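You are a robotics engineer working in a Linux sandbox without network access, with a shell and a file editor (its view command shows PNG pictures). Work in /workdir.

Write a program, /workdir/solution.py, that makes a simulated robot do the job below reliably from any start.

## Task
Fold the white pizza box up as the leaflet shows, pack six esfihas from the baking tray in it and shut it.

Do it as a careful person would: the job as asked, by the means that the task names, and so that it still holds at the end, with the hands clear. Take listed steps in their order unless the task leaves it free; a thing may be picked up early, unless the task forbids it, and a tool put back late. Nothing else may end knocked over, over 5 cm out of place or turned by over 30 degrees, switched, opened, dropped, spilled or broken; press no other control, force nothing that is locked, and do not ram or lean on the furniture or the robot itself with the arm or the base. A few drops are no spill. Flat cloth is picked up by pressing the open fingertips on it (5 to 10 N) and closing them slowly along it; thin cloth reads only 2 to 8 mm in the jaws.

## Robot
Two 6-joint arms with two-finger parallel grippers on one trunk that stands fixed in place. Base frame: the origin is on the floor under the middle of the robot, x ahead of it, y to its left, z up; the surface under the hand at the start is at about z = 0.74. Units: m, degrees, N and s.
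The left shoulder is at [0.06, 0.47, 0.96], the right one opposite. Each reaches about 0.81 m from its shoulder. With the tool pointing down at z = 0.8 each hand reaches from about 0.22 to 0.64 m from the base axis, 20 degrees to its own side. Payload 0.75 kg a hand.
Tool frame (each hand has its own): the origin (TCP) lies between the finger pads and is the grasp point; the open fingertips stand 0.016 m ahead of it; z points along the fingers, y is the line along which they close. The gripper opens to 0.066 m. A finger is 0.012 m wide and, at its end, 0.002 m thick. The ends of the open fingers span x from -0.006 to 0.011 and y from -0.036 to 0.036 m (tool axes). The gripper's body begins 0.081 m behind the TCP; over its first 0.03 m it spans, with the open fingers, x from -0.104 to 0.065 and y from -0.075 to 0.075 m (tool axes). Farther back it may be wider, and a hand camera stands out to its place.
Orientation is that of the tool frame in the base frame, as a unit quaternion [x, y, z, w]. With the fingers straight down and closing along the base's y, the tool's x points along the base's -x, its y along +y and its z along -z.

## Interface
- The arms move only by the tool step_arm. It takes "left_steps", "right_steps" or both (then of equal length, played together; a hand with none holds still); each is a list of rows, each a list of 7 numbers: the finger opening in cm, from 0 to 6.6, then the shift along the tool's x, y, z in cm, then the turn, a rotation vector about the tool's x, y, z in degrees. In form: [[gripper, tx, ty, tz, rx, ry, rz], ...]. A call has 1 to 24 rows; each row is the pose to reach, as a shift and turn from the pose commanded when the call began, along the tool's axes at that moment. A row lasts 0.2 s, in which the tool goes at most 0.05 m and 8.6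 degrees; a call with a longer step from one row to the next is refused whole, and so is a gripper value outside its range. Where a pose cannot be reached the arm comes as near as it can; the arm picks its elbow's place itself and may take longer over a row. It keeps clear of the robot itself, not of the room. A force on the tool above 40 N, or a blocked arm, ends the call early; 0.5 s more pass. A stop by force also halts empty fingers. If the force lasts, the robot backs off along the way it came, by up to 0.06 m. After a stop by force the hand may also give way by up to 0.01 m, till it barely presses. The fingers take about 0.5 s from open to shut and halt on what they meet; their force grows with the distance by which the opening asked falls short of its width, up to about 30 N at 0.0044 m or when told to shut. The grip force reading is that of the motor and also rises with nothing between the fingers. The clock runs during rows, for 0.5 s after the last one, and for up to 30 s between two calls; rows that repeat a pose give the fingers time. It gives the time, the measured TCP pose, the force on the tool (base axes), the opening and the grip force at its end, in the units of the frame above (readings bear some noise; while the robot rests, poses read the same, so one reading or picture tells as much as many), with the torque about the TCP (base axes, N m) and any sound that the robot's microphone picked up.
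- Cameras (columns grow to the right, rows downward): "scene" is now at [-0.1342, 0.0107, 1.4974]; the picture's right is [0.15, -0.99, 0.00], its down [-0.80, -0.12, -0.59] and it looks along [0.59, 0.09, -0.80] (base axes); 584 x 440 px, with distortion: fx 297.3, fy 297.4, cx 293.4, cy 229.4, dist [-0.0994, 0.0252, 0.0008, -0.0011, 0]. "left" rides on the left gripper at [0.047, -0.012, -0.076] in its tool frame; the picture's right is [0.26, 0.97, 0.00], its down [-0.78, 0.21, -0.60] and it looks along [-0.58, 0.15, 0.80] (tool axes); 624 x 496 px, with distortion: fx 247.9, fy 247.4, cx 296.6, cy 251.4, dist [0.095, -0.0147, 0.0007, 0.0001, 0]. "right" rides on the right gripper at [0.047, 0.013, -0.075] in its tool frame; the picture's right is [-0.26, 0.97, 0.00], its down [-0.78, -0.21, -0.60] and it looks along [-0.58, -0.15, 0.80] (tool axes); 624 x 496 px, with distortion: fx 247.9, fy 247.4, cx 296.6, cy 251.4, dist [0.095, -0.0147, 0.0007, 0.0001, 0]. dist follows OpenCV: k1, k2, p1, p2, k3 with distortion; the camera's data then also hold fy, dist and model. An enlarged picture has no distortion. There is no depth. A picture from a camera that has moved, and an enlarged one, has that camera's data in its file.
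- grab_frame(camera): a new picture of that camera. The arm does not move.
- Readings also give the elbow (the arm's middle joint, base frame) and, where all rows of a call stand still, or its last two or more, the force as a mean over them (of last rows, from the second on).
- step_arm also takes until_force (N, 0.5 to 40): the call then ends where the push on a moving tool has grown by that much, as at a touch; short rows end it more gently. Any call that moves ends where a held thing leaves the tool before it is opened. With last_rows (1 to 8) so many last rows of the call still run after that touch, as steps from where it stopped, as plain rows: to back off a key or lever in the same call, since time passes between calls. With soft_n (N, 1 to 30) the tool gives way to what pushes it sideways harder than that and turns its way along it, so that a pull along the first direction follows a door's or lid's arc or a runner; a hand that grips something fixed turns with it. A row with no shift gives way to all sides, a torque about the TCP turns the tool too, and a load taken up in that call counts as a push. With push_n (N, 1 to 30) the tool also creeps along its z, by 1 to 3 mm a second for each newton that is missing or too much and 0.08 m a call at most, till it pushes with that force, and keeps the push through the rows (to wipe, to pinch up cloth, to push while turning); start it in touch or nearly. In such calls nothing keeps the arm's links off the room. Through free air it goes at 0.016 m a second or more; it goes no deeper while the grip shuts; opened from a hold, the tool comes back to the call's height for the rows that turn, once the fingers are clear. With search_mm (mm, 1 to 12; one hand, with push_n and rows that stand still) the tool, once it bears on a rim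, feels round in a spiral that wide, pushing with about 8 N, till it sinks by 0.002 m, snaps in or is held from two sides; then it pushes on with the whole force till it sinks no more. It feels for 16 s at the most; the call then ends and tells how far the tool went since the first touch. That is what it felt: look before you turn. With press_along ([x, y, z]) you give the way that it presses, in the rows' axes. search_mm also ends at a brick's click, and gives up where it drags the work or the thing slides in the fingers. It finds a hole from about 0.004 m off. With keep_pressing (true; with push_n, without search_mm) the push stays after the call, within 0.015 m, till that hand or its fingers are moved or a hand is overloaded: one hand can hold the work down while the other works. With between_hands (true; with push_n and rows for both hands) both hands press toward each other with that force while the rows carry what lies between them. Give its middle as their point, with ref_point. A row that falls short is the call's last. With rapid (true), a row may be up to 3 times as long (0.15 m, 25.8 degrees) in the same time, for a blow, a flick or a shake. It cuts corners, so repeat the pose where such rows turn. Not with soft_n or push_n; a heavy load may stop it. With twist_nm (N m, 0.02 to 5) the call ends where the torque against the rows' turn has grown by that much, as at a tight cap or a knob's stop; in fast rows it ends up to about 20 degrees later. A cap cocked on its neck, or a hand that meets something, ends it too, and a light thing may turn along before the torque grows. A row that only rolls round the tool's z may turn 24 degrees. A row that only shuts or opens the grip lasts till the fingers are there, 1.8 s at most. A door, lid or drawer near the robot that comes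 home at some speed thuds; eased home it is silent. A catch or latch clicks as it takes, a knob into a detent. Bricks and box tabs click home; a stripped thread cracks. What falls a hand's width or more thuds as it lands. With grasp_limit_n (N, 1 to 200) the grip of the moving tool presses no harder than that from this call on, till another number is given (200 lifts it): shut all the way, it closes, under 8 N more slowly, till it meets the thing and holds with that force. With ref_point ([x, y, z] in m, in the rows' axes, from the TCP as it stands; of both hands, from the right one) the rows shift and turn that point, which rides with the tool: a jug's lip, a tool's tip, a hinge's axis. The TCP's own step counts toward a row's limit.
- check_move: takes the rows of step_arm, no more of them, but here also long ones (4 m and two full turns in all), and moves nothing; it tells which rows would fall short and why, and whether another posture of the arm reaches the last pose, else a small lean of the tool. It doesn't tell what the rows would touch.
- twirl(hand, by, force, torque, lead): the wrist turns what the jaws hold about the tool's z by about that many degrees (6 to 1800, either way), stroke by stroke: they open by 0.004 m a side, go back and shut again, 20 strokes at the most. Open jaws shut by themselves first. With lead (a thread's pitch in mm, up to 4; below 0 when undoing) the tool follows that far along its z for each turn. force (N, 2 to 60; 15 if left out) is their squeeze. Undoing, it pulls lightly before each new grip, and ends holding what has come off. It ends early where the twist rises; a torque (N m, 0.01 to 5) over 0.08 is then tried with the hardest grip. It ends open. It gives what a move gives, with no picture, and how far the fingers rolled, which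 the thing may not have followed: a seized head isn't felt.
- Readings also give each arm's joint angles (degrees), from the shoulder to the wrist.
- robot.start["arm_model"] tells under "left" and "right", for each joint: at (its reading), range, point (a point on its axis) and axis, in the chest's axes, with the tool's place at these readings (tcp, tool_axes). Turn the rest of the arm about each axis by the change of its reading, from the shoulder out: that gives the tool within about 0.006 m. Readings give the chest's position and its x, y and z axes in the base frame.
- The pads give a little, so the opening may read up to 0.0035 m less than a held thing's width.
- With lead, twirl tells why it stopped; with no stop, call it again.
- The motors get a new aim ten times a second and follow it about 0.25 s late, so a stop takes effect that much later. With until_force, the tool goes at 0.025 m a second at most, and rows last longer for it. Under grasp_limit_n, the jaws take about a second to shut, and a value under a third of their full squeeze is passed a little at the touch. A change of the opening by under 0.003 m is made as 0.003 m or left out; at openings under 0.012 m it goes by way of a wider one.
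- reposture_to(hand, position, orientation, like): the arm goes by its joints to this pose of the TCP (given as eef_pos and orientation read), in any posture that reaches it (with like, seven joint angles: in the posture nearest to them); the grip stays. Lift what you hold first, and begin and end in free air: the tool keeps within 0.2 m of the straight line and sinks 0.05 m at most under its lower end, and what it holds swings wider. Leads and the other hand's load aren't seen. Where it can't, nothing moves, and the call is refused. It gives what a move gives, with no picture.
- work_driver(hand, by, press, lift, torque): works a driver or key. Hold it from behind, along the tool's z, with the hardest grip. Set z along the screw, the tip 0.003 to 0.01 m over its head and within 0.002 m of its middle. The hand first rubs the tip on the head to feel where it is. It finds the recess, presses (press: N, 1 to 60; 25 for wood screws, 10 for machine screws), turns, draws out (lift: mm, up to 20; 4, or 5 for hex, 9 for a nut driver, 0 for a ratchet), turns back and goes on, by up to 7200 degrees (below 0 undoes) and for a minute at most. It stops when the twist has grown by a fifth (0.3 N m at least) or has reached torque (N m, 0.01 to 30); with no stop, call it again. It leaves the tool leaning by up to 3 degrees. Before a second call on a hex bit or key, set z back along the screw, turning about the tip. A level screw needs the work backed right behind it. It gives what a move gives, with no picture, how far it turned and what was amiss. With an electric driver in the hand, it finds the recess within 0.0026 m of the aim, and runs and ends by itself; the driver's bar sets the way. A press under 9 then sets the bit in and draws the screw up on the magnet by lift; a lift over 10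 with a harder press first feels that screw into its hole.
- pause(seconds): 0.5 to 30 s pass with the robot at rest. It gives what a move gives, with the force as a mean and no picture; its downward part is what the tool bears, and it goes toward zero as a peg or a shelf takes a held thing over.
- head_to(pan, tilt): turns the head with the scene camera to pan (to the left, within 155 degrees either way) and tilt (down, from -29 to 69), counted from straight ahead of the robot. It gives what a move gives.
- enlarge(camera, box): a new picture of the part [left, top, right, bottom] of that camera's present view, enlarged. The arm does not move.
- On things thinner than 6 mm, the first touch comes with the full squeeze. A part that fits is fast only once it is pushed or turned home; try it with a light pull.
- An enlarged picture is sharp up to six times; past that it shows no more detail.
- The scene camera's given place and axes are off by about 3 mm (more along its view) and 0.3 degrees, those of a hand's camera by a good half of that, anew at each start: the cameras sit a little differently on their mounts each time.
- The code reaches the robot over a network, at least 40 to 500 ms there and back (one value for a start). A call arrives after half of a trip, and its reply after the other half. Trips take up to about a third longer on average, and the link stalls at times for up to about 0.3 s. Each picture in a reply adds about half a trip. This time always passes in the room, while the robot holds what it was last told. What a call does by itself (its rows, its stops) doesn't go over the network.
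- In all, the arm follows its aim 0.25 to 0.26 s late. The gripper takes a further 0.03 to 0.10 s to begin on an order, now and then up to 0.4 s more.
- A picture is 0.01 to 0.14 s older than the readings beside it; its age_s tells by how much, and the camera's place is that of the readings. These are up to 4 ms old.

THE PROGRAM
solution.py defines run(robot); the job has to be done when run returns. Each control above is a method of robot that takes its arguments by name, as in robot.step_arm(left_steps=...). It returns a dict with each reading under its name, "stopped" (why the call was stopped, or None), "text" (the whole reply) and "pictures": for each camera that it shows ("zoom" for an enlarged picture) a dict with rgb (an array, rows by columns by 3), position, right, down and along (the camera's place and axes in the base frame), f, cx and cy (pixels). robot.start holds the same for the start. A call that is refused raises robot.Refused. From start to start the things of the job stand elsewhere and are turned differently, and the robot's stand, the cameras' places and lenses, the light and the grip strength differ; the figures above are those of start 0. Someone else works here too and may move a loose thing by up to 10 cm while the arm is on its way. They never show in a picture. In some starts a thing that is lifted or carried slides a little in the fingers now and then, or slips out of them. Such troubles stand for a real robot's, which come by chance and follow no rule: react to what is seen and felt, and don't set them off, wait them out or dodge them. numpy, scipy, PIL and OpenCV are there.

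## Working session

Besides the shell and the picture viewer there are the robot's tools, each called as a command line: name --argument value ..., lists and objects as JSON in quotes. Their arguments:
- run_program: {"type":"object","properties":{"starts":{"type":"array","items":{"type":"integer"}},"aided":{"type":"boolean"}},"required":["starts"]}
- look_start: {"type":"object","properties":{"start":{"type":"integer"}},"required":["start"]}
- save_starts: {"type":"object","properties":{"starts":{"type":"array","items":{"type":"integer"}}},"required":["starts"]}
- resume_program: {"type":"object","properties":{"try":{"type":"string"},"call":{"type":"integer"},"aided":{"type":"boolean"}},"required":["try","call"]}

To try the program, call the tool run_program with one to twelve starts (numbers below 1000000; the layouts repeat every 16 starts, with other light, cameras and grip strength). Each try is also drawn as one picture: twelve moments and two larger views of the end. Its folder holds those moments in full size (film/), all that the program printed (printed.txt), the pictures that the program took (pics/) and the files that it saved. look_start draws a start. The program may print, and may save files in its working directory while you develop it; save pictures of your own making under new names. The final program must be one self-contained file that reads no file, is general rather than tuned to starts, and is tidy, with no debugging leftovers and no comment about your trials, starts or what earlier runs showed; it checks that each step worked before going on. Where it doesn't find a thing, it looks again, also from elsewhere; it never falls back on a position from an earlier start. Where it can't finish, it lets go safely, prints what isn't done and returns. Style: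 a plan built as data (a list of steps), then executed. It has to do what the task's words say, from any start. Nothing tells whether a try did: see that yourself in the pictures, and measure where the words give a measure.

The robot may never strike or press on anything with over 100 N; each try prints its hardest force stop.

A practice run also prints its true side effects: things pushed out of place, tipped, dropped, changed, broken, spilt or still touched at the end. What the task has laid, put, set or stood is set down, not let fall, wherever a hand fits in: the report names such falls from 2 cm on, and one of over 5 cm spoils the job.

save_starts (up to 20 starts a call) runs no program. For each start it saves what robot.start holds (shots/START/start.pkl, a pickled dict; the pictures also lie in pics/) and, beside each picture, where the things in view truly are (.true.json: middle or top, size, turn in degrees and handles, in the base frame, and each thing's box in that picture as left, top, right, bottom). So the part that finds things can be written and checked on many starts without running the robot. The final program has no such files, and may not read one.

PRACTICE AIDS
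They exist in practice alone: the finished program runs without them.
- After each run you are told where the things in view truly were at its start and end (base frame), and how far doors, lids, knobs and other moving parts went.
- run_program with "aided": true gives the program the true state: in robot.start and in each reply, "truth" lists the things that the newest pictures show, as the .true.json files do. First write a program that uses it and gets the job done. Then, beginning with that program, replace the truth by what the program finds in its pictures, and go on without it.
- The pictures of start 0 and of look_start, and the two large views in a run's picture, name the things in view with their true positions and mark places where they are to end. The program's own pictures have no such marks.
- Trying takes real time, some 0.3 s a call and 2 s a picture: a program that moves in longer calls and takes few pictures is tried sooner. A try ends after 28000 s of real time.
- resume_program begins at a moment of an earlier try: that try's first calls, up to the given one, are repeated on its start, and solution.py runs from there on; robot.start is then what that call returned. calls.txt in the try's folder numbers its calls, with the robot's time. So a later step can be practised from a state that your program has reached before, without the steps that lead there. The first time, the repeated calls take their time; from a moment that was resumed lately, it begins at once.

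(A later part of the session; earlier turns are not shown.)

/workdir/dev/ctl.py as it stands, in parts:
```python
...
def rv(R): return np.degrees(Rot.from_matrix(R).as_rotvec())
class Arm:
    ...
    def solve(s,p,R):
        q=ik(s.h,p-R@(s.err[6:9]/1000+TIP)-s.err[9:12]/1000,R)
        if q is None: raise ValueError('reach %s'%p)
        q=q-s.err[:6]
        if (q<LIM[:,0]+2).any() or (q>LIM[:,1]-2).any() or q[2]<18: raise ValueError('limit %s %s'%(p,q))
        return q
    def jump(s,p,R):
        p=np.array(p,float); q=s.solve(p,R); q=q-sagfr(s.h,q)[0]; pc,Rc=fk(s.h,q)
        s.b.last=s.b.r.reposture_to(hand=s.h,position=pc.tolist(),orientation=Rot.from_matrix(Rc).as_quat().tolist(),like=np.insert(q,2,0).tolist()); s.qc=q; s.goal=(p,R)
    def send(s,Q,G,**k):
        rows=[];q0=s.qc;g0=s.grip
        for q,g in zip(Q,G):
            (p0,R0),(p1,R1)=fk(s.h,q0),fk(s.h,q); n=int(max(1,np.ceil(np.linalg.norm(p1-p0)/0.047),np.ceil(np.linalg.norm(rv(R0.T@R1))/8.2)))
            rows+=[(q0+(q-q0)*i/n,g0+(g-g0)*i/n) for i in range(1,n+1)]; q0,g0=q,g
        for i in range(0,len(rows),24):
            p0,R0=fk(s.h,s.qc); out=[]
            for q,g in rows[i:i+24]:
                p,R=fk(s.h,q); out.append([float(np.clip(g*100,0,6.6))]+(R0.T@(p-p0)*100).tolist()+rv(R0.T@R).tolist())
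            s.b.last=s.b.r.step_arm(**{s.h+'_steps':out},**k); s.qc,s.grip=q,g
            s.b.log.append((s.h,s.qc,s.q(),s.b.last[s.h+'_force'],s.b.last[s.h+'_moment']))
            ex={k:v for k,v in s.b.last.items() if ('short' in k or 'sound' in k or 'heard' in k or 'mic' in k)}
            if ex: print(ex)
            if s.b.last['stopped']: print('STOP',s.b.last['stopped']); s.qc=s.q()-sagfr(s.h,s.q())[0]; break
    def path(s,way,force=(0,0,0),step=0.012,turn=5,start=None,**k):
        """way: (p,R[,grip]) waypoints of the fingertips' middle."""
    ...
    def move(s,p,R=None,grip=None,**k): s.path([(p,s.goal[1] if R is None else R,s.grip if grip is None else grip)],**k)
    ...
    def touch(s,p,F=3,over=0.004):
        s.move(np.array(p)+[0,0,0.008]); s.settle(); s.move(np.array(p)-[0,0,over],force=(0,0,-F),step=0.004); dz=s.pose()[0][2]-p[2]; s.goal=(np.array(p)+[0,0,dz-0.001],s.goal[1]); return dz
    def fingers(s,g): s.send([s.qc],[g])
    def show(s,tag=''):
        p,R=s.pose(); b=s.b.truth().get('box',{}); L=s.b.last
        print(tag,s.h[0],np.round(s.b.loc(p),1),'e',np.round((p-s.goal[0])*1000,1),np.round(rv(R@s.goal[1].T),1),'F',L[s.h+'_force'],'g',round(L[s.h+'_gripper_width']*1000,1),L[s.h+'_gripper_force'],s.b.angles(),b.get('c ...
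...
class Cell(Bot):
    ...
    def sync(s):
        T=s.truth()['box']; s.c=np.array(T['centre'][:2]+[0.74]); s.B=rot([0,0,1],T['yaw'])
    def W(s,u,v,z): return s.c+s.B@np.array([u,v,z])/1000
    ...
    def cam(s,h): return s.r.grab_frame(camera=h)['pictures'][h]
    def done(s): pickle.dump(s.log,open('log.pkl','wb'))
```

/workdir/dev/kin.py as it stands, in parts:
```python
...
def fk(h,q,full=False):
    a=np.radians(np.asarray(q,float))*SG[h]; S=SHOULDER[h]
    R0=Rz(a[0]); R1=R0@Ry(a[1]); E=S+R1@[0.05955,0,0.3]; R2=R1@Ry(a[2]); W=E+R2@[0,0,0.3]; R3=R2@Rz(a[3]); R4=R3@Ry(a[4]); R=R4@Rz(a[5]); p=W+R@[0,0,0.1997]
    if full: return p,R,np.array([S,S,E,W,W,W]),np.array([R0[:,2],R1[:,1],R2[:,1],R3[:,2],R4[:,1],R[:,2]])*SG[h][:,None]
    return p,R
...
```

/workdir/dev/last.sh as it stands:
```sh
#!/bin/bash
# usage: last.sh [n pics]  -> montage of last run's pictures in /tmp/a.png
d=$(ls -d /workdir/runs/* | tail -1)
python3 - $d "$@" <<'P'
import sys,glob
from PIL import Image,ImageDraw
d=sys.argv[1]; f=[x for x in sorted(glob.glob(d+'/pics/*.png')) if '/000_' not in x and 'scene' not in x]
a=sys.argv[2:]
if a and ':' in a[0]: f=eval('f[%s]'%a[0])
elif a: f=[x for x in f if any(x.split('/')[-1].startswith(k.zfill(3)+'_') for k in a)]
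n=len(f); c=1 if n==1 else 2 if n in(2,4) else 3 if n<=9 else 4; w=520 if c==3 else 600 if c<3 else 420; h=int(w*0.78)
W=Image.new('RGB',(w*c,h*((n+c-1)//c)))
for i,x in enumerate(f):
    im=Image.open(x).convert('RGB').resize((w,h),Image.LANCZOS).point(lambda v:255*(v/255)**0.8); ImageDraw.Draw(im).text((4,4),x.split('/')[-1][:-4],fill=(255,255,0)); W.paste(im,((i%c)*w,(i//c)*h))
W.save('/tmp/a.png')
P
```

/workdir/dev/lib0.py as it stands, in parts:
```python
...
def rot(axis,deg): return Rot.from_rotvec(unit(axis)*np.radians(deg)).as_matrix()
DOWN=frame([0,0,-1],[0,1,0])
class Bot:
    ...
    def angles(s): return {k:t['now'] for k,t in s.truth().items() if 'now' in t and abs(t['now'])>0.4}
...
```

```bash
cd /workdir/dev; cat > e3.py <<'E'
def run(robot):
    b=Cell(robot); L=b.L; dz=0
    def pose(lean,g,ua=85,za=3):
        R=b.B@rot([0,1,0],-lean)@rot([0,0,1],-90)@DOWN
        return b.W(ua,20,za+dz*1000)+R[:,1]*g/2,R,g
    p,R,g=pose(-2.6,0.066)
    L.jump(p+[0,0,0.1],R)
    for f,l0,extra,multi in ((14,-2.6,2,0),(20,-2.6,3,0),(20,-3.6,3,1),(28,-2.6,5,0)):
        b.sync(); dz=0; p,R,g=pose(l0,0.066,83)
        L.move(p+[0,0,0.03],R,0.066); dz=L.touch(p,2)-0.001; F=(0,0,-f)
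        L.path([pose(l0,.066,83),pose(l0,.056,83)],force=F); L.show('close')
        for i in range(3):
            if b.last['left_gripper_force']>f*0.4: break
            L.fingers(L.grip-0.0031); L.show('more')
        g0=L.grip-extra/1000
        way=[pose(lean,g0-d/1000,83+(0.056-g0)*500+d*0.6) for lean,d in ((3,1),(10,3),(20,6),(30,9))]
        if multi:
            for w in way: L.path([w],force=F,turn=2); L.show('lean')
        else: L.path(way,force=F); L.show('lean')
        if b.angles().get('right side',0)>15: break
        L.move(L.goal[0]+[0,0,0.03]); L.fingers(0.066)
    b.cam('left')
    b.done()
E
cat lib0.py kin.py ctl.py e3.py > ../solution.py
```

```text
(no output)
```

run_program --starts '[6]' --aided true

```text
start 6: the program ran to its end; ended at 81 s after 46 calls; force stops 0; side effects: none; picture: runs/008_start6/film.png
truly, at the start (base frame, m): white pizza box middle [0.413, 0.142, 0.741], turned 1.0 degrees; esfiha middle [0.474, -0.345, 0.753], turned 1.0 degrees; white pizza box inside top [0.412, 0.144, 0.743], turned 1.0 degrees; esfiha middle [0.397, -0.318, 0.753], turned 51.0 degrees; esfiha middle [0.502, -0.268, 0.753], turned -99.0 degrees; esfiha middle [0.452, -0.163, 0.753], turned -149.0 degrees; esfiha middle [0.424, -0.24, 0.753], turned -49.0 degrees; esfiha middle [0.529, -0.19, 0.753], turned 161.0 degrees; white pizza box front wall middle [0.415, 0.014, 0.741], turned to -0.0 degrees (shut 90.0, open 0.0); white pizza box left front ear middle [0.292, 0.01, 0.741], turned to 0.0 degrees (shut 90.0, open 0.0); white pizza box wall top middle [0.416, -0.011, 0.741], turned to 0.0 degrees (shut 90.0, open 0.0); white pizza box inner wall middle [0.416, -0.035, 0.741], turned to 0.0 degrees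 (shut 90.0, open 0.0); white pizza box left side middle [0.289, 0.14, 0.741], turned to 0.0 degrees (shut 90.0, open 0.0); white pizza box right front ear middle [0.538, 0.014, 0.741], turned to 0.0 degrees (shut 90.0, open 0.0); white pizza box right side middle [0.536, 0.145, 0.741], turned to 0.0 degrees (shut 90.0, open 0.0); baking tray middle [0.463, -0.254, 0.744], turned 161.0 degrees
truly, at the end (base frame, m): white pizza box middle [0.389, 0.149, 0.741], turned 2.0 degrees; esfiha middle [0.474, -0.345, 0.753], turned 1.0 degrees; white pizza box inside top [0.389, 0.151, 0.743], turned 2.0 degrees; esfiha middle [0.397, -0.318, 0.753], turned 51.0 degrees; esfiha middle [0.502, -0.268, 0.753], turned -99.0 degrees; esfiha middle [0.452, -0.163, 0.753], turned -149.0 degrees; esfiha middle [0.424, -0.24, 0.753], turned -49.0 degrees; esfiha middle [0.529, -0.19, 0.753], turned 161.0 degrees; white pizza box right side middle [0.512, 0.154, 0.742], turned to 0.0 degrees (shut 90.0, open 0.0); white pizza box right back ear middle [0.506, 0.282, 0.742], turned to 0.2 degrees (shut 90.0, open 0.0); white pizza box right front ear middle [0.518, 0.024, 0.742], turned to 0.2 degrees (shut 90.0, open 0.0); white pizza box back wall middle [0.384, 0.277, 0.742], turned to 0.0 degrees (shut 90.0, open 0.0); white pizza box front wall middle [0.395, 0.021, 0.742], turned to 0.1 degrees (shut 90.0, open 0.0); white pizza box wall top middle [0.396, -0.004, 0.742], turned to -0.0 degrees (shut 90.0, open 0.0); leaflet middle [0.702, 0.259, 0.873], turned -76.0 degrees; white pizza box inner wall middle [0.397, -0.028, 0.742], turned to -0.0 degrees (shut 90.0, open 0.0)
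truly, parts that move: white pizza box front wall turns from 90 (shut) to 0 (open) degrees: -0 at the start, -0 to 0.2 on the way, 0.1 at the end; white pizza box left front ear turns from 90 (shut) to 0 (open) degrees: 0 at the start, 0 to 0 on the way, 0 at the end; white pizza box wall top turns from 90 (shut) to 0 (open) degrees: 0 at the start, 0 to 0 on the way, -0 at the end; white pizza box inner wall turns from 90 (shut) to 0 (open) degrees: 0 at the start, 0 to 0 on the way, -0 at the end; white pizza box left side turns from 90 (shut) to 0 (open) degrees: 0 at the start, 0 to 0 on the way, 0 at the end; white pizza box right front ear turns from 90 (shut) to 0 (open) degrees: 0 at the start, 0 to 0.2 on the way, 0.2 at the end; white pizza box right side turns from 90 (shut) to 0 (open) degrees: 0 at the start, 0 to 13.6 on the way, 0 at the end; white pizza box right back ear turns from 90 (shut) to 0 (open) degrees: 0 at the start, 0 to 0.2 on the way, 0.2 at the end
close l [114.1  21.2   0.1] e [3.1 1.2 1.1] [-0.2 -0.6  0.3] F [10.9, -4.7, 8.8] g 58.1 5.2 {'right side': 0.9} [0.412, 0.143, 0.741] 1.0 
more l [111.2  23.1  -0.1] e [0.2 3.1 0.9] [0.2 0.1 0.3] F [-4.3, 4.0, 8.1] g 53.8 2.1 {} [0.407, 0.144, 0.741] 1.0 
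more l [111.2  23.   -0.1] e [0.2 3.  0.9] [0.1 0.  0.3] F [7.6, -3.2, 10.2] g 53.5 8.5 {} [0.407, 0.144, 0.741] 1.0 
lean l [103.5  21.8  11. ] e [-5.8  1.7  1.1] [0.7 0.4 0.4] F [-1.4, -0.9, 14.2] g 37.6 0.0 {} [0.406, 0.145, 0.741] 1.0 
close l [112.7  21.    0.1] e [1.7 1.  0.8] [-0.3 -0.3  0.4] F [10.1, -5.8, 13.4] g 58.1 4.2 {'right side': 0.6} [0.404, 0.145, 0.741] 1.0 
more l [111.7  21.2  -0.1] e [0.7 1.3 0.6] [-0.2 -0.1  0.4] F [7.3, -3.0, 14.1] g 57.4 9.7 {} [0.403, 0.146, 0.741] 1.0 
lean l [103.1  21.2  11.6] e [-6.1  1.1  0.8] [0.4 0.7 0.6] F [-0.5, -1.5, 20.5] g 40.6 0.0 {} [0.398, 0.147, 0.741] 1.0 
close l [115.7  21.   -0.5] e [4.8 1.1 0.1] [-0.2 -0.6  0.1] F [10.4, -5.6, 12.9] g 55.4 0.1 {} [0.396, 0.146, 0.741] 2.0 
more l [115.3  21.   -0.4] e [4.4 1.1 0.1] [-0.2 -0.6  0.1] F [8.0, -3.7, 13.9] g 54.1 3.6 {} [0.396, 0.146, 0.741] 2.0 
more l [115.1  20.9  -0.2] e [4.2 1.  0.3] [-0.1 -0.5  0.3] F [8.2, -4.4, 13.5] g 53.5 7.8 {} [0.396, 0.146, 0.741] 2.0 
more l [115.   21.3  -0.1] e [4.1 1.4 0.4] [-0.1 -0.5  0.3] F [8.1, -4.1, 12.6] g 48.5 4.2 {} [0.394, 0.147, 0.741] 2.0 
lean l [113.   22.4   2.6] e [1.9 2.4 0.3] [-0.2  0.1  0.3] F [9.7, -4.2, 13.4] g 47.2 10.9 {'right side': 7.1} [0.392, 0.148, 0.741] 2.0 
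lean l [110.9  23.2   5.5] e [-0.2  3.2  0.8] [-0.1  0.4  0.5] F [9.9, -5.4, 13.3] g 45.9 9.5 {'right side': 13.6} [0.39, 0.148, 0.741] 2.0 
lean l [106.2  23.1   8.1] e [-4.3  3.1  0.5] [0.7 0.9 0.6] F [2.7, -2.6, 16.7] g 38.6 0.1 {} [0.389, 0.148, 0.741] 2.0 
lean l [102.7  22.9  10.1] e [-6.9  2.7  0.2] [0.9 0.8 0.6] F [-4.7, 1.9, 21.4] g 34.0 0.1 {} [0.39, 0.148, 0.741] 2.0 
close l [114.3  20.7   0.1] e [3.3 0.8 1. ] [-0.5 -0.7  0.5] F [14.2, -6.7, 21.2] g 60.1 8.4 {'right side': 1.0} [0.391, 0.148, 0.741] 2.0 
more l [113.8  20.9   0.1] e [2.8 1.  1. ] [-0.4 -0.6  0.5] F [7.5, -3.2, 20.1] g 59.7 20.0 {'right side': 0.9} [0.39, 0.148, 0.741] 2.0 
lean l [101.8  21.   11.1] e [-7.5  0.7  1. ] [0.6 0.7 0.9] F [-4.8, -0.6, 32.8] g 39.6 0.0 {} [0.389, 0.149, 0.741] 3.0
```

```bash
cd /workdir/dev; cat > e4.py <<'E'
def aim(az,tilt,roll=0):
    return rot([0,0,1],az)@rot([0,1,0],-tilt)@rot([0,0,1],roll)@DOWN
def run(robot):
    b=Cell(robot); L=b.L; Rr=b.R; dz=0
    L.jump(np.array([0.27,0.25,0.88]),aim(90,0))
    p=b.W(10,-85,3); Rr.jump(p+[0,0,0.08],aim(70,35)); Rr.fingers(0.03); Rr.touch(p,2); Rr.move(Rr.goal[0],force=(0,0,-16)); Rr.show('hold')
    def pose(tilt,u,z,g=0.05):
        R=b.B@rot([0,1,0],-tilt)@rot([0,0,1],90)@DOWN   # y = -u ; B is the +y finger
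        return b.W(u,-60,z+dz*1000)-R[:,1]*g/2,R,g
    ok=False
    for tilt,f in ((20,4),(20,9),(5,9),(20,15)):
        b.sync(); dz=0; p,R,g=pose(tilt,-152,0.7)
        L.move(p+[0,0,0.03],R,g); dz=L.touch(p,1)-0.001; L.show('down %d %d'%(tilt,f))
        L.path([pose(tilt,-142,0.7)],force=(0,0,-1),step=0.003); L.show('in')
        L.path([pose(tilt,-142,0.7)],force=b.B@[f,0,-1]); L.show('push')
        for a in (6,12,20,30):
            L.path([pose(tilt,-101.5-40.5*np.cos(np.radians(a)),1.7+41*np.sin(np.radians(a)))],force=b.B@[f,0,1],step=0.003); L.show('up%d'%a)
            if b.angles().get('left side',0)<1 and a>6: break
        else:
            ok=True; break
        L.move(L.goal[0]+[-0.01,0,0.03])
    b.cam('left')
    b.done()
E
cat lib0.py kin.py ctl.py e4.py > ../solution.py
```

```text
(no output)
```

run_program --starts '[6]' --aided true

```text
start 6: the program crashed; ended at 11 s after 6 calls; force stops 0; side effects: esfiha box is still touched; picture: runs/009_start6/film.png
truly, at the start (base frame, m): white pizza box middle [0.413, 0.142, 0.741], turned 1.0 degrees; esfiha middle [0.474, -0.345, 0.753], turned 1.0 degrees; white pizza box inside top [0.412, 0.144, 0.743], turned 1.0 degrees; esfiha middle [0.397, -0.318, 0.753], turned 51.0 degrees; esfiha middle [0.502, -0.268, 0.753], turned -99.0 degrees; esfiha middle [0.452, -0.163, 0.753], turned -149.0 degrees; esfiha middle [0.424, -0.24, 0.753], turned -49.0 degrees; esfiha middle [0.529, -0.19, 0.753], turned 161.0 degrees; white pizza box front wall middle [0.415, 0.014, 0.741], turned to -0.0 degrees (shut 90.0, open 0.0); white pizza box left front ear middle [0.292, 0.01, 0.741], turned to 0.0 degrees (shut 90.0, open 0.0); white pizza box wall top middle [0.416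, -0.011, 0.741], turned to 0.0 degrees (shut 90.0, open 0.0); white pizza box inner wall middle [0.416, -0.035, 0.741], turned to 0.0 degrees (shut 90.0, open 0.0); white pizza box left side middle [0.289, 0.14, 0.741], turned to 0.0 degrees (shut 90.0, open 0.0); white pizza box right front ear middle [0.538, 0.014, 0.741], turned to 0.0 degrees (shut 90.0, open 0.0); white pizza box right side middle [0.536, 0.145, 0.741], turned to 0.0 degrees (shut 90.0, open 0.0); baking tray middle [0.463, -0.254, 0.744], turned 161.0 degrees
truly, at the end (base frame, m): white pizza box middle [0.411, 0.141, 0.741], turned 1.0 degrees; esfiha middle [0.474, -0.345, 0.753], turned 1.0 degrees; white pizza box inside top [0.411, 0.143, 0.743], turned 1.0 degrees; esfiha middle [0.397, -0.318, 0.753], turned 51.0 degrees; esfiha middle [0.502, -0.268, 0.753], turned -99.0 degrees; esfiha middle [0.452, -0.163, 0.753], turned -149.0 degrees; esfiha middle [0.424, -0.24, 0.753], turned -49.0 degrees; esfiha middle [0.529, -0.19, 0.753], turned 161.0 degrees; white pizza box front wall middle [0.413, 0.013, 0.742], turned to 0.0 degrees (shut 90.0, open 0.0); white pizza box wall top middle [0.413, -0.012, 0.742], turned to -0.0 degrees (shut 90.0, open 0.0); white pizza box inner wall middle [0.414, -0.036, 0.742], turned to -0.0 degrees (shut 90.0, open 0.0); white pizza box right front ear middle [0.536, 0.013, 0.742], turned to 0.0 degrees (shut 90.0, open 0.0); white pizza box left front ear middle [0.29, 0.009, 0.742], turned to 0.0 degrees (shut 90.0, open 0.0); white pizza box right side middle [0.534, 0.144, 0.742], turned to 0.0 degrees (shut 90.0, open 0.0); white pizza box left back ear middle [0.285, 0.267, 0.742], turned to 0.0 degrees (shut 90.0, open 0.0); white pizza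 box left side middle [0.287, 0.139, 0.742], turned to 0.0 degrees (shut 90.0, open 0.0)
truly, parts that move: white pizza box front wall turns from 90 (shut) to 0 (open) degrees: -0 at the start, -0 to -0 on the way, 0 at the end; white pizza box left front ear turns from 90 (shut) to 0 (open) degrees: 0 at the start, 0 to 0 on the way, 0 at the end; white pizza box wall top turns from 90 (shut) to 0 (open) degrees: 0 at the start, 0 to 0 on the way, -0 at the end; white pizza box inner wall turns from 90 (shut) to 0 (open) degrees: 0 at the start, 0 to 0 on the way, -0 at the end; white pizza box left side turns from 90 (shut) to 0 (open) degrees: 0 at the start, 0 to 0 on the way, 0 at the end; white pizza box right front ear turns from 90 (shut) to 0 (open) degrees: 0 at the start, 0 to 0 on the way, 0 at the end; white pizza box right side turns from 90 (shut) to 0 (open) degrees: 0 at the start, 0 to 0 on the way, 0 at the end; white pizza box left back ear turns from 90 (shut) to 0 (open) degrees: 0 at the start, 0 to 0 on the way, 0 at the end
hold r [  6.4 -86.7   5.3] e [-3.5 -1.7  0.7] [-0.6  0.9  0.6] F [5.9, 8.1, 9.5] g 30.4 0.3 {} [0.411, 0.141, 0.742] 1.0 
Traceback (most recent call last):
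  File "solution.py", line 152, in run
    L.move(p+[0,0,0.03],R,g); dz=L.touch(p,1)-0.001; L.show('down %d %d'%(tilt,f))
    ~~~~~~^^^^^^^^^^^^^^^^^^
  File "solution.py", line 113, in move
    def move(s,p,R=None,grip=None,**k): s.path([(p,s.goal[1] if R is None else R,s.grip if grip is None else grip)],**k)
                                        ~~~~~~^^^^^^^^^^^^^^^^^^^^^^^^^^^^^^^^^^^^^^^^^^^^^^^^^^^^^^^^^^^^^^^^^^^^^^^^^^
  File "solution.py", line 104, in path
    for i in range(1,n+1): D.append(s.solve(p0+(p-p0)*i/n,R0@Rot.from_rotvec(np.radians(r)*i/n).as_matrix())); G.append(g0+(g-g0)*i/n)
                                    ~~~~~~~^^^^^^^^^^^^^^^^^^^^^^^^^^^^^^^^^^^^^^^^^^^^^^^^^^^^^^^^^^^^^^^^^
  File "solution.py", line 80, in solve
    if (q<LIM[:,0]+2).any() or (q>LIM[:,1]-2).any() or q[2]<18: raise ValueError('limit %s %s'%(p,q))
                                                                ^^^^^^^^^^^^^^^^^^^^^^^^^^^^^^^^^^^^^
ValueError: limit [0.28276144 0.08883894 0.78517694] [ 67.86649735  27.25367893 106.70008628 -24.61921286  40.85685664 174.66496358]
```

```bash
cd /workdir/dev; sed -i 's/aim(90,0))/aim(-90,0))/; s/rot(\[0,0,1\],90)@DOWN   #.*/rot([0,0,1],-90)@DOWN/; s/dz\*1000)-R\[:,1\]/dz*1000)+R[:,1]/; s/b.W(10,-85,3)/b.W(40,-70,3)/; s/aim(70,35)/aim(65,38)/' e4.py; cat lib0.py kin.py ctl.py e4.py > ../solution.py
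```

```text
(no output)
```

run_program --starts '[6]' --aided true

```text
start 6: the program ran to its end; ended at 81 s after 54 calls; force stops 0; side effects: esfiha box is still touched; picture: runs/010_start6/film.png
truly, at the start (base frame, m): white pizza box middle [0.413, 0.142, 0.741], turned 1.0 degrees; esfiha middle [0.474, -0.345, 0.753], turned 1.0 degrees; white pizza box inside top [0.412, 0.144, 0.743], turned 1.0 degrees; esfiha middle [0.397, -0.318, 0.753], turned 51.0 degrees; esfiha middle [0.502, -0.268, 0.753], turned -99.0 degrees; esfiha middle [0.452, -0.163, 0.753], turned -149.0 degrees; esfiha middle [0.424, -0.24, 0.753], turned -49.0 degrees; esfiha middle [0.529, -0.19, 0.753], turned 161.0 degrees; white pizza box front wall middle [0.415, 0.014, 0.741], turned to -0.0 degrees (shut 90.0, open 0.0); white pizza box left front ear middle [0.292, 0.01, 0.741], turned to 0.0 degrees (shut 90.0, open 0.0); white pizza box wall top middle [0.416, -0.011, 0.741], turned to 0.0 degrees (shut 90.0, open 0.0); white pizza box inner wall middle [0.416, -0.035, 0.741], turned to 0.0 degrees (shut 90.0, open 0.0); white pizza box left side middle [0.289, 0.14, 0.741], turned to 0.0 degrees (shut 90.0, open 0.0); white pizza box right front ear middle [0.538, 0.014, 0.741], turned to 0.0 degrees (shut 90.0, open 0.0); white pizza box right side middle [0.536, 0.145, 0.741], turned to 0.0 degrees (shut 90.0, open 0.0); baking tray middle [0.463, -0.254, 0.744], turned 161.0 degrees
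truly, at the end (base frame, m): white pizza box middle [0.409, 0.139, 0.741], turned 1.0 degrees; esfiha middle [0.474, -0.345, 0.753], turned 1.0 degrees; white pizza box inside top [0.409, 0.141, 0.743], turned 1.0 degrees; esfiha middle [0.397, -0.318, 0.753], turned 51.0 degrees; esfiha middle [0.502, -0.268, 0.753], turned -99.0 degrees; esfiha middle [0.452, -0.163, 0.753], turned -149.0 degrees; esfiha middle [0.424, -0.24, 0.753], turned -49.0 degrees; esfiha middle [0.529, -0.19, 0.753], turned 161.0 degrees; white pizza box front wall middle [0.412, 0.011, 0.742], turned to 0.0 degrees (shut 90.0, open 0.0); white pizza box wall top middle [0.412, -0.014, 0.742], turned to -0.0 degrees (shut 90.0, open 0.0); white pizza box right front ear middle [0.535, 0.011, 0.742], turned to 0.0 degrees (shut 90.0, open 0.0); white pizza box inner wall middle [0.413, -0.039, 0.742], turned to -0.0 degrees (shut 90.0, open 0.0); white pizza box right side middle [0.533, 0.141, 0.742], turned to 0.0 degrees (shut 90.0, open 0.0); white pizza box left side middle [0.286, 0.137, 0.742], turned to 0.0 degrees (shut 90.0, open 0.0); white pizza box left front ear middle [0.289, 0.006, 0.742], turned to 0.0 degrees (shut 90.0, open 0.0); white pizza box back wall middle [0.407, 0.267, 0.741], turned to -0.0 degrees (shut 90.0, open 0.0)
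truly, parts that move: white pizza box front wall turns from 90 (shut) to 0 (open) degrees: -0 at the start, -0 to -0 on the way, 0 at the end; white pizza box left front ear turns from 90 (shut) to 0 (open) degrees: 0 at the start, 0 to 0 on the way, 0 at the end; white pizza box wall top turns from 90 (shut) to 0 (open) degrees: 0 at the start, 0 to 0 on the way, -0 at the end; white pizza box inner wall turns from 90 (shut) to 0 (open) degrees: 0 at the start, 0 to 0 on the way, -0 at the end; white pizza box left side turns from 90 (shut) to 0 (open) degrees: 0 at the start, 0 to 0 on the way, 0 at the end; white pizza box right front ear turns from 90 (shut) to 0 (open) degrees: 0 at the start, 0 to 0 on the way, 0 at the end; white pizza box right side turns from 90 (shut) to 0 (open) degrees: 0 at the start, 0 to 0 on the way, 0 at the end; white pizza box left back ear turns from 90 (shut) to 0 (open) degrees: 0 at the start, 0 to 0 on the way, 0 at the end
41, 0.141, 0.741] 1.0 
down 20 4 l [-126.5  -63.6   36.4] e [ 2.  -3.5  1. ] [-0.3 -0.3  0.4] F [-1.7, 6.0, 2.1] g 51.2 0.0 {} [0.41, 0.14, 0.741] 1.0 
in l [-116.7  -64.9   66.2] e [ 1.9 -4.9 30.9] [-0.9 -0.3  0.3] F [-3.6, 4.2, 1.0] g 51.2 0.1 {} [0.41, 0.14, 0.741] 1.0 
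push l [-101.   -57.6   69.3] e [17.5  2.7 33.9] [-1.1 -0.8  2.2] F [0.9, -1.3, 2.9] g 51.2 0.1 {} [0.41, 0.14, 0.741] 1.0 
up6 l [-100.   -61.2   80.2] e [18.3 -0.9 39.5] [-1.5 -1.2  2. ] F [1.4, -2.8, -2.1] g 51.2 0.1 {} [0.41, 0.14, 0.741] 1.0 
up12 l [-94.9 -62.4  86.6] e [22.7 -2.  41.7] [-1.9 -1.3  2.2] F [0.4, -0.4, 0.0] g 51.2 0.0 {} [0.41, 0.14, 0.741] 1.0 
down 20 9 l [-126.2  -64.7   39. ] e [ 2.4 -4.6  1. ] [-0.7 -0.4  0.2] F [-0.7, 5.3, 2.1] g 51.2 0.1 {} [0.41, 0.139, 0.741] 1.0 
in l [-116.6  -65.8   72.4] e [ 2.  -5.7 34.4] [-0.9 -0.4  0. ] F [-3.0, 5.9, 1.1] g 51.2 0.1 {} [0.41, 0.139, 0.741] 1.0 
push l [-80.4 -48.7  77.5] e [37.9 11.9 39.5] [-1.  -1.2  4. ] F [-0.3, -1.1, 2.1] g 51.2 0.0 {} [0.41, 0.139, 0.741] 1.0 
up6 l [-79.1 -51.4  86.3] e [39.   9.3 43. ] [-1.5 -1.6  3.8] F [0.8, -1.6, -3.5] g 51.2 0.1 {} [0.41, 0.139, 0.741] 1.0 
up12 l [-78.  -52.7  92.8] e [39.5  7.9 45.3] [-2.  -1.8  3.9] F [1.9, -3.7, -1.7] g 51.2 0.0 {} [0.41, 0.139, 0.741] 1.0 
down 5 9 l [-123.8  -66.3   34.9] e [ 3.4 -6.3  1. ] [-0.7 -0.3  0.4] F [-0.7, 2.4, 2.5] g 51.2 0.1 {} [0.41, 0.139, 0.741] 1.0 
in l [-115.5  -66.6   69.8] e [ 1.7 -6.6 35.9] [-0.9 -0.7  0. ] F [-4.1, 4.9, 0.9] g 51.2 0.1 {} [0.41, 0.139, 0.741] 1.0 
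push l [-76.  -52.5  74. ] e [41.   8.2 40.1] [-2.3 -2.3  3.9] F [0.5, -0.6, 2.2] g 51.2 0.1 {} [0.41, 0.139, 0.741] 1.0 
up6 l [-75.3 -55.7  85. ] e [41.5  5.1 45.8] [-3.  -2.5  4.1] F [-0.7, -0.6, -2.4] g 51.2 0.0 {} [0.41, 0.139, 0.741] 1.0 
up12 l [-73.1 -56.   91.4] e [43.   4.7 48. ] [-3.  -2.8  4. ] F [-3.1, 4.0, -1.0] g 51.2 0.1 {} [0.41, 0.139, 0.741] 1.0 
down 20 15 l [-127.8  -57.9   40. ] e [0.6 2.1 1. ] [-0.2 -0.   0.6] F [-0.7, 5.1, 1.7] g 51.2 0.2 {} [0.41, 0.139, 0.741] 1.0 
in l [-117.2  -54.2   68.7] e [ 1.2  5.8 29.7] [0.4 0.3 1.1] F [-2.5, 2.2, -2.0] g 51.2 0.1 {} [0.41, 0.139, 0.741] 1.0 
push l [-59.4 -25.6  78.9] e [58.5 35.4 39.9] [-0.1 -1.3  7.3] F [-1.4, 1.5, 1.9] g 51.2 0.0 {} [0.41, 0.139, 0.741] 1.0 
up6 l [-57.3 -29.   89.4] e [60.4 32.1 45.1] [-1.  -1.7  7. ] F [-0.5, 1.0, -1.3] g 51.2 0.1 {} [0.41, 0.139, 0.741] 1.0 
up12 l [-55.8 -27.1  96.6] e [61.2 33.9 48.1] [-1.2 -1.9  7.2] F [-1.7, 3.2, -2.0] g 51.2 0.1 {} [0.41, 0.139, 0.741] 1.0
```

```bash
cd /workdir/dev; head -2 ../runs/010_start6/printed.txt; python3 - <<'E'
s=open('ctl.py').read()
s=s.replace("""            ex={k:v for k,v in s.b.last.items() if ('short' in k or 'sound' in k or 'heard' in k or 'mic' in k)}
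""","""            ex=[l for l in s.b.last['text'].split('\\n') if not l.startswith(('clock','left_','right_','chest','head','left joints allow','right joints allow'))]
""")
s=s.replace("    def fingers(","""    def check(s,p,R):
        p0,R0=fk(s.h,s.qc); p,R=fk(s.h,s.solve(np.array(p,float),R))
        return s.b.r.check_move(**{s.h+'_steps':[[s.grip*100]+(R0.T@(p-p0)*100).tolist()+rv(R0.T@R).tolist()]})['text']
    def fingers(""")
s=s.replace("ERR6={","def aim(az,tilt,roll=0): return rot([0,0,1],az)@rot([0,1,0],-tilt)@rot([0,0,1],roll)@DOWN\nERR6={")
open('ctl.py','w').write(s)
E
cat > e5.py <<'E'
def run(robot):
    b=Cell(robot); L=b.L; Rr=b.R
    Rr.jump(np.array([0.3,-0.4,0.95]),DOWN)
    for name,R in (('yaw-90',aim(-90,0)),('yaw0',aim(0,0)),('out20',aim(0,20,-90)),('out40',aim(0,40,-90))):
        L.jump(np.array([0.4,0.15,0.8]),R)
        for x in (0.36,0.33,0.30,0.28,0.26,0.24,0.22):
            t=L.check([x,0.15,0.74],R)
            if 'short' in t: print(name,x,t); break
    Rr.jump(np.array([0.42,0.0,0.76]),aim(70,35))
    for name,R in (('yaw-90',aim(-90,0)),('yaw0',aim(0,0))):
        L.jump(np.array([0.42,0.25,0.8]),R)
        for y in (0.2,0.16,0.13,0.10,0.08,0.06,0.04,0.02):
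            t=L.check([0.42,y,0.76],R)
            if 'short' in t: print(name,y,t); break
    L.move([0.42,0.06,0.77]); L.show(); print(b.last['text'][-400:])
E
cat lib0.py kin.py ctl.py e5.py > ../solution.py
```

```text
hold r [ 36.9 -73.2   5.3] e [-3.  -3.2  0.6] [-0.9  0.7  0.5] F [5.9, 7.3, 9.3] g 30.0 0.0 {} [0.41, 0.141, 0.741] 1.0 
down 20 4 l [-126.5  -63.6   36.4] e [ 2.  -3.5  1. ] [-0.3 -0.3  0.4] F [-1.7, 6.0, 2.1] g 51.2 0.0 {} [0.41, 0.14, 0.741] 1.0 
```

run_program --starts '[6]' --aided true

```text
start 6: the program ran to its end; ended at 28 s after 41 calls; force stops 0; side effects: none; picture: runs/011_start6/film.png
truly, at the start (base frame, m): white pizza box middle [0.413, 0.142, 0.741], turned 1.0 degrees; esfiha middle [0.474, -0.345, 0.753], turned 1.0 degrees; white pizza box inside top [0.412, 0.144, 0.743], turned 1.0 degrees; esfiha middle [0.397, -0.318, 0.753], turned 51.0 degrees; esfiha middle [0.502, -0.268, 0.753], turned -99.0 degrees; esfiha middle [0.452, -0.163, 0.753], turned -149.0 degrees; esfiha middle [0.424, -0.24, 0.753], turned -49.0 degrees; esfiha middle [0.529, -0.19, 0.753], turned 161.0 degrees; white pizza box front wall middle [0.415, 0.014, 0.741], turned to -0.0 degrees (shut 90.0, open 0.0); white pizza box left front ear middle [0.292, 0.01, 0.741], turned to 0.0 degrees (shut 90.0, open 0.0); white pizza box wall top middle [0.416, -0.011, 0.741], turned to 0.0 degrees (shut 90.0, open 0.0); white pizza box inner wall middle [0.416, -0.035, 0.741], turned to 0.0 degrees (shut 90.0, open 0.0); white pizza box left side middle [0.289, 0.14, 0.741], turned to 0.0 degrees (shut 90.0, open 0.0); white pizza box right front ear middle [0.538, 0.014, 0.741], turned to 0.0 degrees (shut 90.0,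 open 0.0); white pizza box right side middle [0.536, 0.145, 0.741], turned to 0.0 degrees (shut 90.0, open 0.0); baking tray middle [0.463, -0.254, 0.744], turned 161.0 degrees
truly, at the end (base frame, m): white pizza box middle [0.413, 0.142, 0.741], turned 1.0 degrees; esfiha middle [0.474, -0.345, 0.753], turned 1.0 degrees; white pizza box inside top [0.412, 0.144, 0.743], turned 1.0 degrees; esfiha middle [0.397, -0.318, 0.753], turned 51.0 degrees; esfiha middle [0.502, -0.268, 0.753], turned -99.0 degrees; esfiha middle [0.452, -0.163, 0.753], turned -149.0 degrees; esfiha middle [0.424, -0.24, 0.753], turned -49.0 degrees; esfiha middle [0.529, -0.19, 0.753], turned 161.0 degrees; white pizza box wall top middle [0.416, -0.011, 0.741], turned to 0.0 degrees (shut 90.0, open 0.0); white pizza box front wall middle [0.415, 0.014, 0.741], turned to -0.0 degrees (shut 90.0, open 0.0); white pizza box inner wall middle [0.416, -0.035, 0.741], turned to 0.0 degrees (shut 90.0, open 0.0); white pizza box right front ear middle [0.538, 0.014, 0.741], turned to 0.0 degrees (shut 90.0, open 0.0); white pizza box left front ear middle [0.292, 0.01, 0.741], turned to 0.0 degrees (shut 90.0, open 0.0); white pizza box right side middle [0.536, 0.145, 0.741], turned to 0.0 degrees (shut 90.0, open 0.0); white pizza box left side middle [0.289, 0.14, 0.741], turned to 0.0 degrees (shut 90.0, open 0.0); white pizza box back wall middle [0.41, 0.27, 0.741], turned to -0.0 degrees (shut 90.0, open 0.0)
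truly, parts that move: white pizza box front wall turns from 90 (shut) to 0 (open) degrees: -0 at the start, -0 to -0 on the way, -0 at the end; white pizza box left front ear turns from 90 (shut) to 0 (open) degrees: 0 at the start, 0 to 0 on the way, 0 at the end; white pizza box wall top turns from 90 (shut) to 0 (open) degrees: 0 at the start, 0 to 0 on the way, 0 at the end; white pizza box inner wall turns from 90 (shut) to 0 (open) degrees: 0 at the start, 0 to 0 on the way, 0 at the end; white pizza box left side turns from 90 (shut) to 0 (open) degrees: 0 at the start, 0 to 0 on the way, 0 at the end; white pizza box right front ear turns from 90 (shut) to 0 (open) degrees: 0 at the start, 0 to 0 on the way, 0 at the end; white pizza box right side turns from 90 (shut) to 0 (open) degrees: 0 at the start, 0 to 0 on the way, 0 at the end; white pizza box back wall turns from 90 (shut) to 0 (open) degrees: -0 at the start, -0 to -0 on the way, -0 at the end
yaw-90 0.24 left hand would fall short: row 1 (row 1: the arm would meet the robot's body; short by 0.014 m and 0.0 degrees; no clear posture reaches the last pose from here; it does with the tool turned by [1.0, 15.0, -1.0] degrees about the base axes)
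yaw0 0.22 left hand would fall short: row 1 (row 1: the arm would meet the robot's body; short by 0.015 m and 0.0 degrees; no clear posture reaches the last pose from here; it does with the tool turned by [-10.0, 11.0, 0.0] degrees about the base axes)
out20 0.28 left hand would fall short: row 1 (row 1: the arm would meet the robot's body; short by 0.012 m and 0.0 degrees; no clear posture reaches the last pose from here; it does with the tool turned by [1.0, 15.0, 0.0] degrees about the base axes)
out40 0.3 left hand would fall short: row 1 (row 1: the arm would meet the robot's body; short by 0.015 m and 0.0 degrees; no clear posture reaches the last pose from here; it does with the tool turned by [0.0, 15.0, 0.0] degrees about the base axes)
yaw-90 0.06 left hand would fall short: row 1 (row 1: the arm would meet the other arm; short by 0.006 m and 0.0 degrees; no clear posture reaches the last pose from here; it does with the tool turned by [10.0, -11.0, 0.0] degrees about the base axes)
yaw0 0.06 left hand would fall short: row 1 (row 1: the arm would meet the other arm; short by 0.003 m and 0.0 degrees; no clear posture reaches the last pose from here; it does with the tool turned by [-15.0, 1.0, 0.0] degrees about the base axes)
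['left hand out of reach, approached as far as the arm can: row 18 (row 18: the arm would meet the other arm; short by 0.006 m and 0.0 degrees)']
 l [  5.  -76.9  31.3] e [-0.6  5.2  1.3] [-0.  -0.   0.2] F [-6.9, 8.2, 1.1] g 66.0 0.2 {} [0.413, 0.142, 0.741] 1.0 
[-1.6, -1.6, 3.1]
right_moment: [0.0, 0.06, 0.04]
right_gripper_width: 0.066
right_gripper_force: 0.0
right_joint angles: [47.8, 42.1, 0.0, 89.1, 40.7, 17.6, -53.2]
right_elbow: [0.2251, -0.2881, 1.1429]
left joints allow a turn about the tool's z of: [210.0, -130.0]
chest position: [-0.0001, -0.0, 0.9599]
chest axes: [[1.0, 0.0, 0.0], [0.0, 1.0, 0.0], [0.0, 0.0, 1.0]]
head pan, tilt: [-3.6, 44.5]
```

```bash
cd /workdir/dev
python3 - <<'E'
s=open('e4.py').read()
s=s.replace("p=b.W(40,-70,3); Rr.jump(p+[0,0,0.08],aim(65,38)); Rr.fingers(0.03); Rr.touch(p,2); Rr.move(Rr.goal[0],force=(0,0,-16))","p=b.W(-10,-60,3); Rr.jump(p+[0,0,0.08],aim(65,38)); Rr.fingers(0.03); Rr.touch(p,2); Rr.move(Rr.goal[0]+[0.045,-0.02,0],force=(0,0,-3)); Rr.move(Rr.goal[0],force=(0,0,-18))")
s=s.replace("L.jump(np.array([0.27,0.25,0.88])","L.jump(np.array([0.29,0.2,0.88])")
open('e4.py','w').write(s)
E
cat lib0.py kin.py ctl.py e4.py > ../solution.py
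```

```text
(no output)
```

run_program --starts '[6]' --aided true

```text
start 6: the program ran to its end; ended at 32 s after 19 calls; force stops 0; side effects: esfiha box is still touched; picture: runs/012_start6/film.png
truly, at the start (base frame, m): white pizza box middle [0.413, 0.142, 0.741], turned 1.0 degrees; esfiha middle [0.474, -0.345, 0.753], turned 1.0 degrees; white pizza box inside top [0.412, 0.144, 0.743], turned 1.0 degrees; esfiha middle [0.397, -0.318, 0.753], turned 51.0 degrees; esfiha middle [0.502, -0.268, 0.753], turned -99.0 degrees; esfiha middle [0.452, -0.163, 0.753], turned -149.0 degrees; esfiha middle [0.424, -0.24, 0.753], turned -49.0 degrees; esfiha middle [0.529, -0.19, 0.753], turned 161.0 degrees; white pizza box front wall middle [0.415, 0.014, 0.741], turned to -0.0 degrees (shut 90.0, open 0.0); white pizza box left front ear middle [0.292, 0.01, 0.741], turned to 0.0 degrees (shut 90.0, open 0.0); white pizza box wall top middle [0.416, -0.011, 0.741], turned to 0.0 degrees (shut 90.0, open 0.0); white pizza box inner wall middle [0.416, -0.035, 0.741], turned to 0.0 degrees (shut 90.0, open 0.0); white pizza box left side middle [0.289, 0.14, 0.741], turned to 0.0 degrees (shut 90.0, open 0.0); white pizza box right front ear middle [0.538, 0.014, 0.741], turned to 0.0 degrees (shut 90.0, open 0.0); white pizza box right side middle [0.536, 0.145, 0.741], turned to 0.0 degrees (shut 90.0, open 0.0); baking tray middle [0.463, -0.254, 0.744], turned 161.0 degrees
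truly, at the end (base frame, m): white pizza box middle [0.438, 0.132, 0.741], turned 4.0 degrees; esfiha middle [0.474, -0.345, 0.753], turned 1.0 degrees; white pizza box inside top [0.438, 0.134, 0.743], turned 4.0 degrees; esfiha middle [0.397, -0.318, 0.753], turned 51.0 degrees; esfiha middle [0.502, -0.268, 0.753], turned -99.0 degrees; esfiha middle [0.452, -0.163, 0.753], turned -149.0 degrees; esfiha middle [0.424, -0.24, 0.753], turned -49.0 degrees; esfiha middle [0.529, -0.19, 0.753], turned 161.0 degrees; white pizza box front wall middle [0.446, 0.004, 0.742], turned to 0.0 degrees (shut 90.0, open 0.0); white pizza box left side middle [0.315, 0.124, 0.742], turned to 1.2 degrees (shut 90.0, open 0.0); white pizza box wall top middle [0.448, -0.021, 0.742], turned to -0.0 degrees (shut 90.0, open 0.0); white pizza box left front ear middle [0.324, -0.006, 0.742], turned to 0.0 degrees (shut 90.0, open 0.0); white pizza box inner wall middle [0.449, -0.045, 0.742], turned to -0.0 degrees (shut 90.0, open 0.0); white pizza box right front ear middle [0.569, 0.009, 0.742], turned to 0.0 degrees (shut 90.0, open 0.0); white pizza box right side middle [0.561, 0.14, 0.742], turned to 0.0 degrees (shut 90.0, open 0.0); white pizza box left back ear middle [0.308, 0.252, 0.742], turned to 0.0 degrees (shut 90.0, open 0.0)
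truly, parts that move: white pizza box front wall turns from 90 (shut) to 0 (open) degrees: -0 at the start, -0 to -0 on the way, 0 at the end; white pizza box left front ear turns from 90 (shut) to 0 (open) degrees: 0 at the start, 0 to 0 on the way, 0 at the end; white pizza box wall top turns from 90 (shut) to 0 (open) degrees: 0 at the start, 0 to 0 on the way, -0 at the end; white pizza box inner wall turns from 90 (shut) to 0 (open) degrees: 0 at the start, 0 to 0 on the way, -0 at the end; white pizza box left side turns from 90 (shut) to 0 (open) degrees: 0 at the start, 0 to 1.8 on the way, 1.2 at the end; white pizza box right front ear turns from 90 (shut) to 0 (open) degrees: 0 at the start, 0 to 0 on the way, 0 at the end; white pizza box right side turns from 90 (shut) to 0 (open) degrees: 0 at the start, 0 to 0 on the way, 0 at the end; white pizza box left back ear turns from 90 (shut) to 0 (open) degrees: 0 at the start, 0 to 0 on the way, 0 at the end
hold r [ 27.1 -76.5   5. ] e [-7.6  4.1  0.4] [-0.4  0.6  1.1] F [4.1, 6.3, 20.0] g 29.7 0.0 {} [0.436, 0.134, 0.741] 4.0 
down 20 4 l [-129.   -59.8    9. ] e [-0.5  0.2  1. ] [ 0.3  0.1 -0.2] F [-5.5, 8.6, 12.4] g 50.2 0.1 {} [0.436, 0.134, 0.741] 4.0 
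in l [-127.5  -60.9    9.1] e [-8.9 -1.5  1.1] [ 0.4  0.4 -0.6] F [-9.7, 11.9, 12.2] g 50.5 1.2 {} [0.436, 0.134, 0.741] 4.0 
push l [-121.5  -60.1    9.1] e [-2.9 -0.3  1.1] [-0.1  0.4 -0. ] F [-12.1, 6.2, 7.5] g 51.2 2.9 {} [0.437, 0.134, 0.741] 4.0 
up6 l [-121.4  -60.    10.2] e [-3.1 -0.2 -3. ] [0.3 0.6 0.3] F [-8.2, -0.9, -7.4] g 50.8 1.4 {'left side': 1.8} [0.437, 0.134, 0.741] 4.0 
up12 l [-118.7  -58.5   14.4] e [-1.2  1.5 -3.2] [ 0.6  0.6 -0.4] F [-6.2, -3.5, -6.3] g 48.2 0.1 {'left side': 1.2} [0.437, 0.133, 0.741] 4.0 
up20 l [-117.2  -56.9   17.3] e [-1.4  3.  -5.7] [0.8 0.4 0. ] F [-7.9, -0.3, -7.9] g 48.2 0.0 {'left side': 1.2} [0.437, 0.133, 0.741] 4.0 
up30 l [-114.1  -56.1   23.4] e [-1.3  3.8 -6.1] [0.7 0.5 0.2] F [-6.2, -2.3, -10.2] g 47.9 0.1 {'left side': 1.2} [0.438, 0.132, 0.741] 4.0
```

```bash
cd /workdir/dev; ./last.sh; python3 -c "
from PIL import Image
import glob
a=Image.open('/tmp/a.png'); b=Image.open(sorted(glob.glob('../runs/012_start6/film/*'))[-1]); W=Image.new('RGB',(a.size[0]+b.size[0],max(a.size[1],b.size[1]))); W.paste(a,(0,0)); W.paste(b,(a.size[0],0)); W.save('/tmp/a.png')"
```

```text
(no output)
```

View /tmp/a.png

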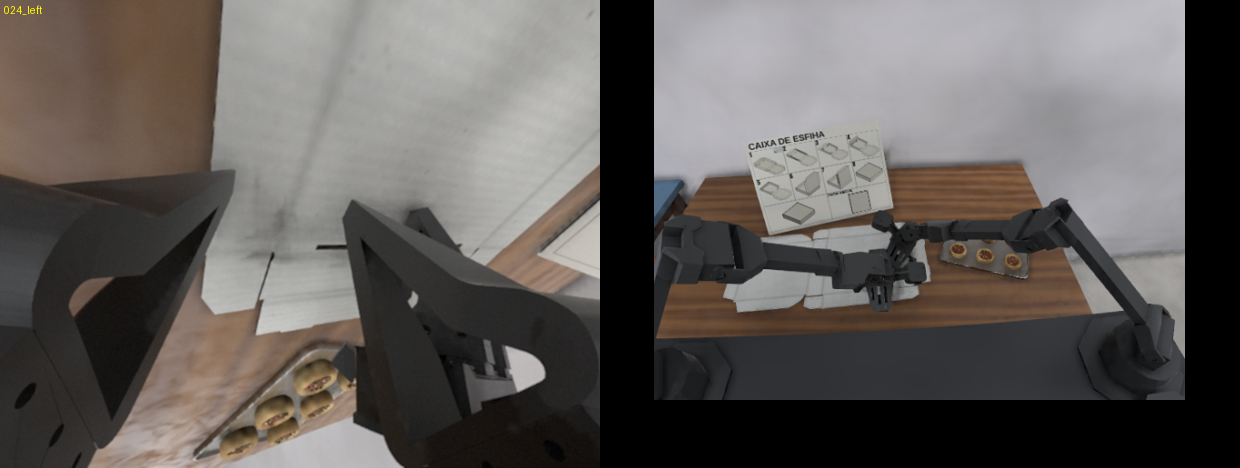

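```bash
cd /workdir/dev; python3 - <<'E'
s=open('e4.py').read()
s=s.replace("((20,4),(20,9),(5,9),(20,15))","((20,10),(20,18),(5,18),(30,18))").replace("<1 and a>6","<3 and a>6").replace("force=b.B@[f,0,1]","force=b.B@[f,0,3]").replace("force=(0,0,-18)","force=(0,0,-26)").replace("[0.045,-0.02,0]","[0.06,-0.02,0]").replace("L.touch(p,1)","L.touch(p,0,0.004)")
s=s.replace("        L.move(L.goal[0]+[-0.01,0,0.03])","        L.move(L.goal[0]+[0,0,0.02])")
s=s.replace("L.show('up%d'%a)","L.show('up%d'%a)\n            if a==6: b.cam('left')")
open('e4.py','w').write(s)
E
cat lib0.py kin.py ctl.py e4.py > ../solution.py
```

```text
(no output)
```

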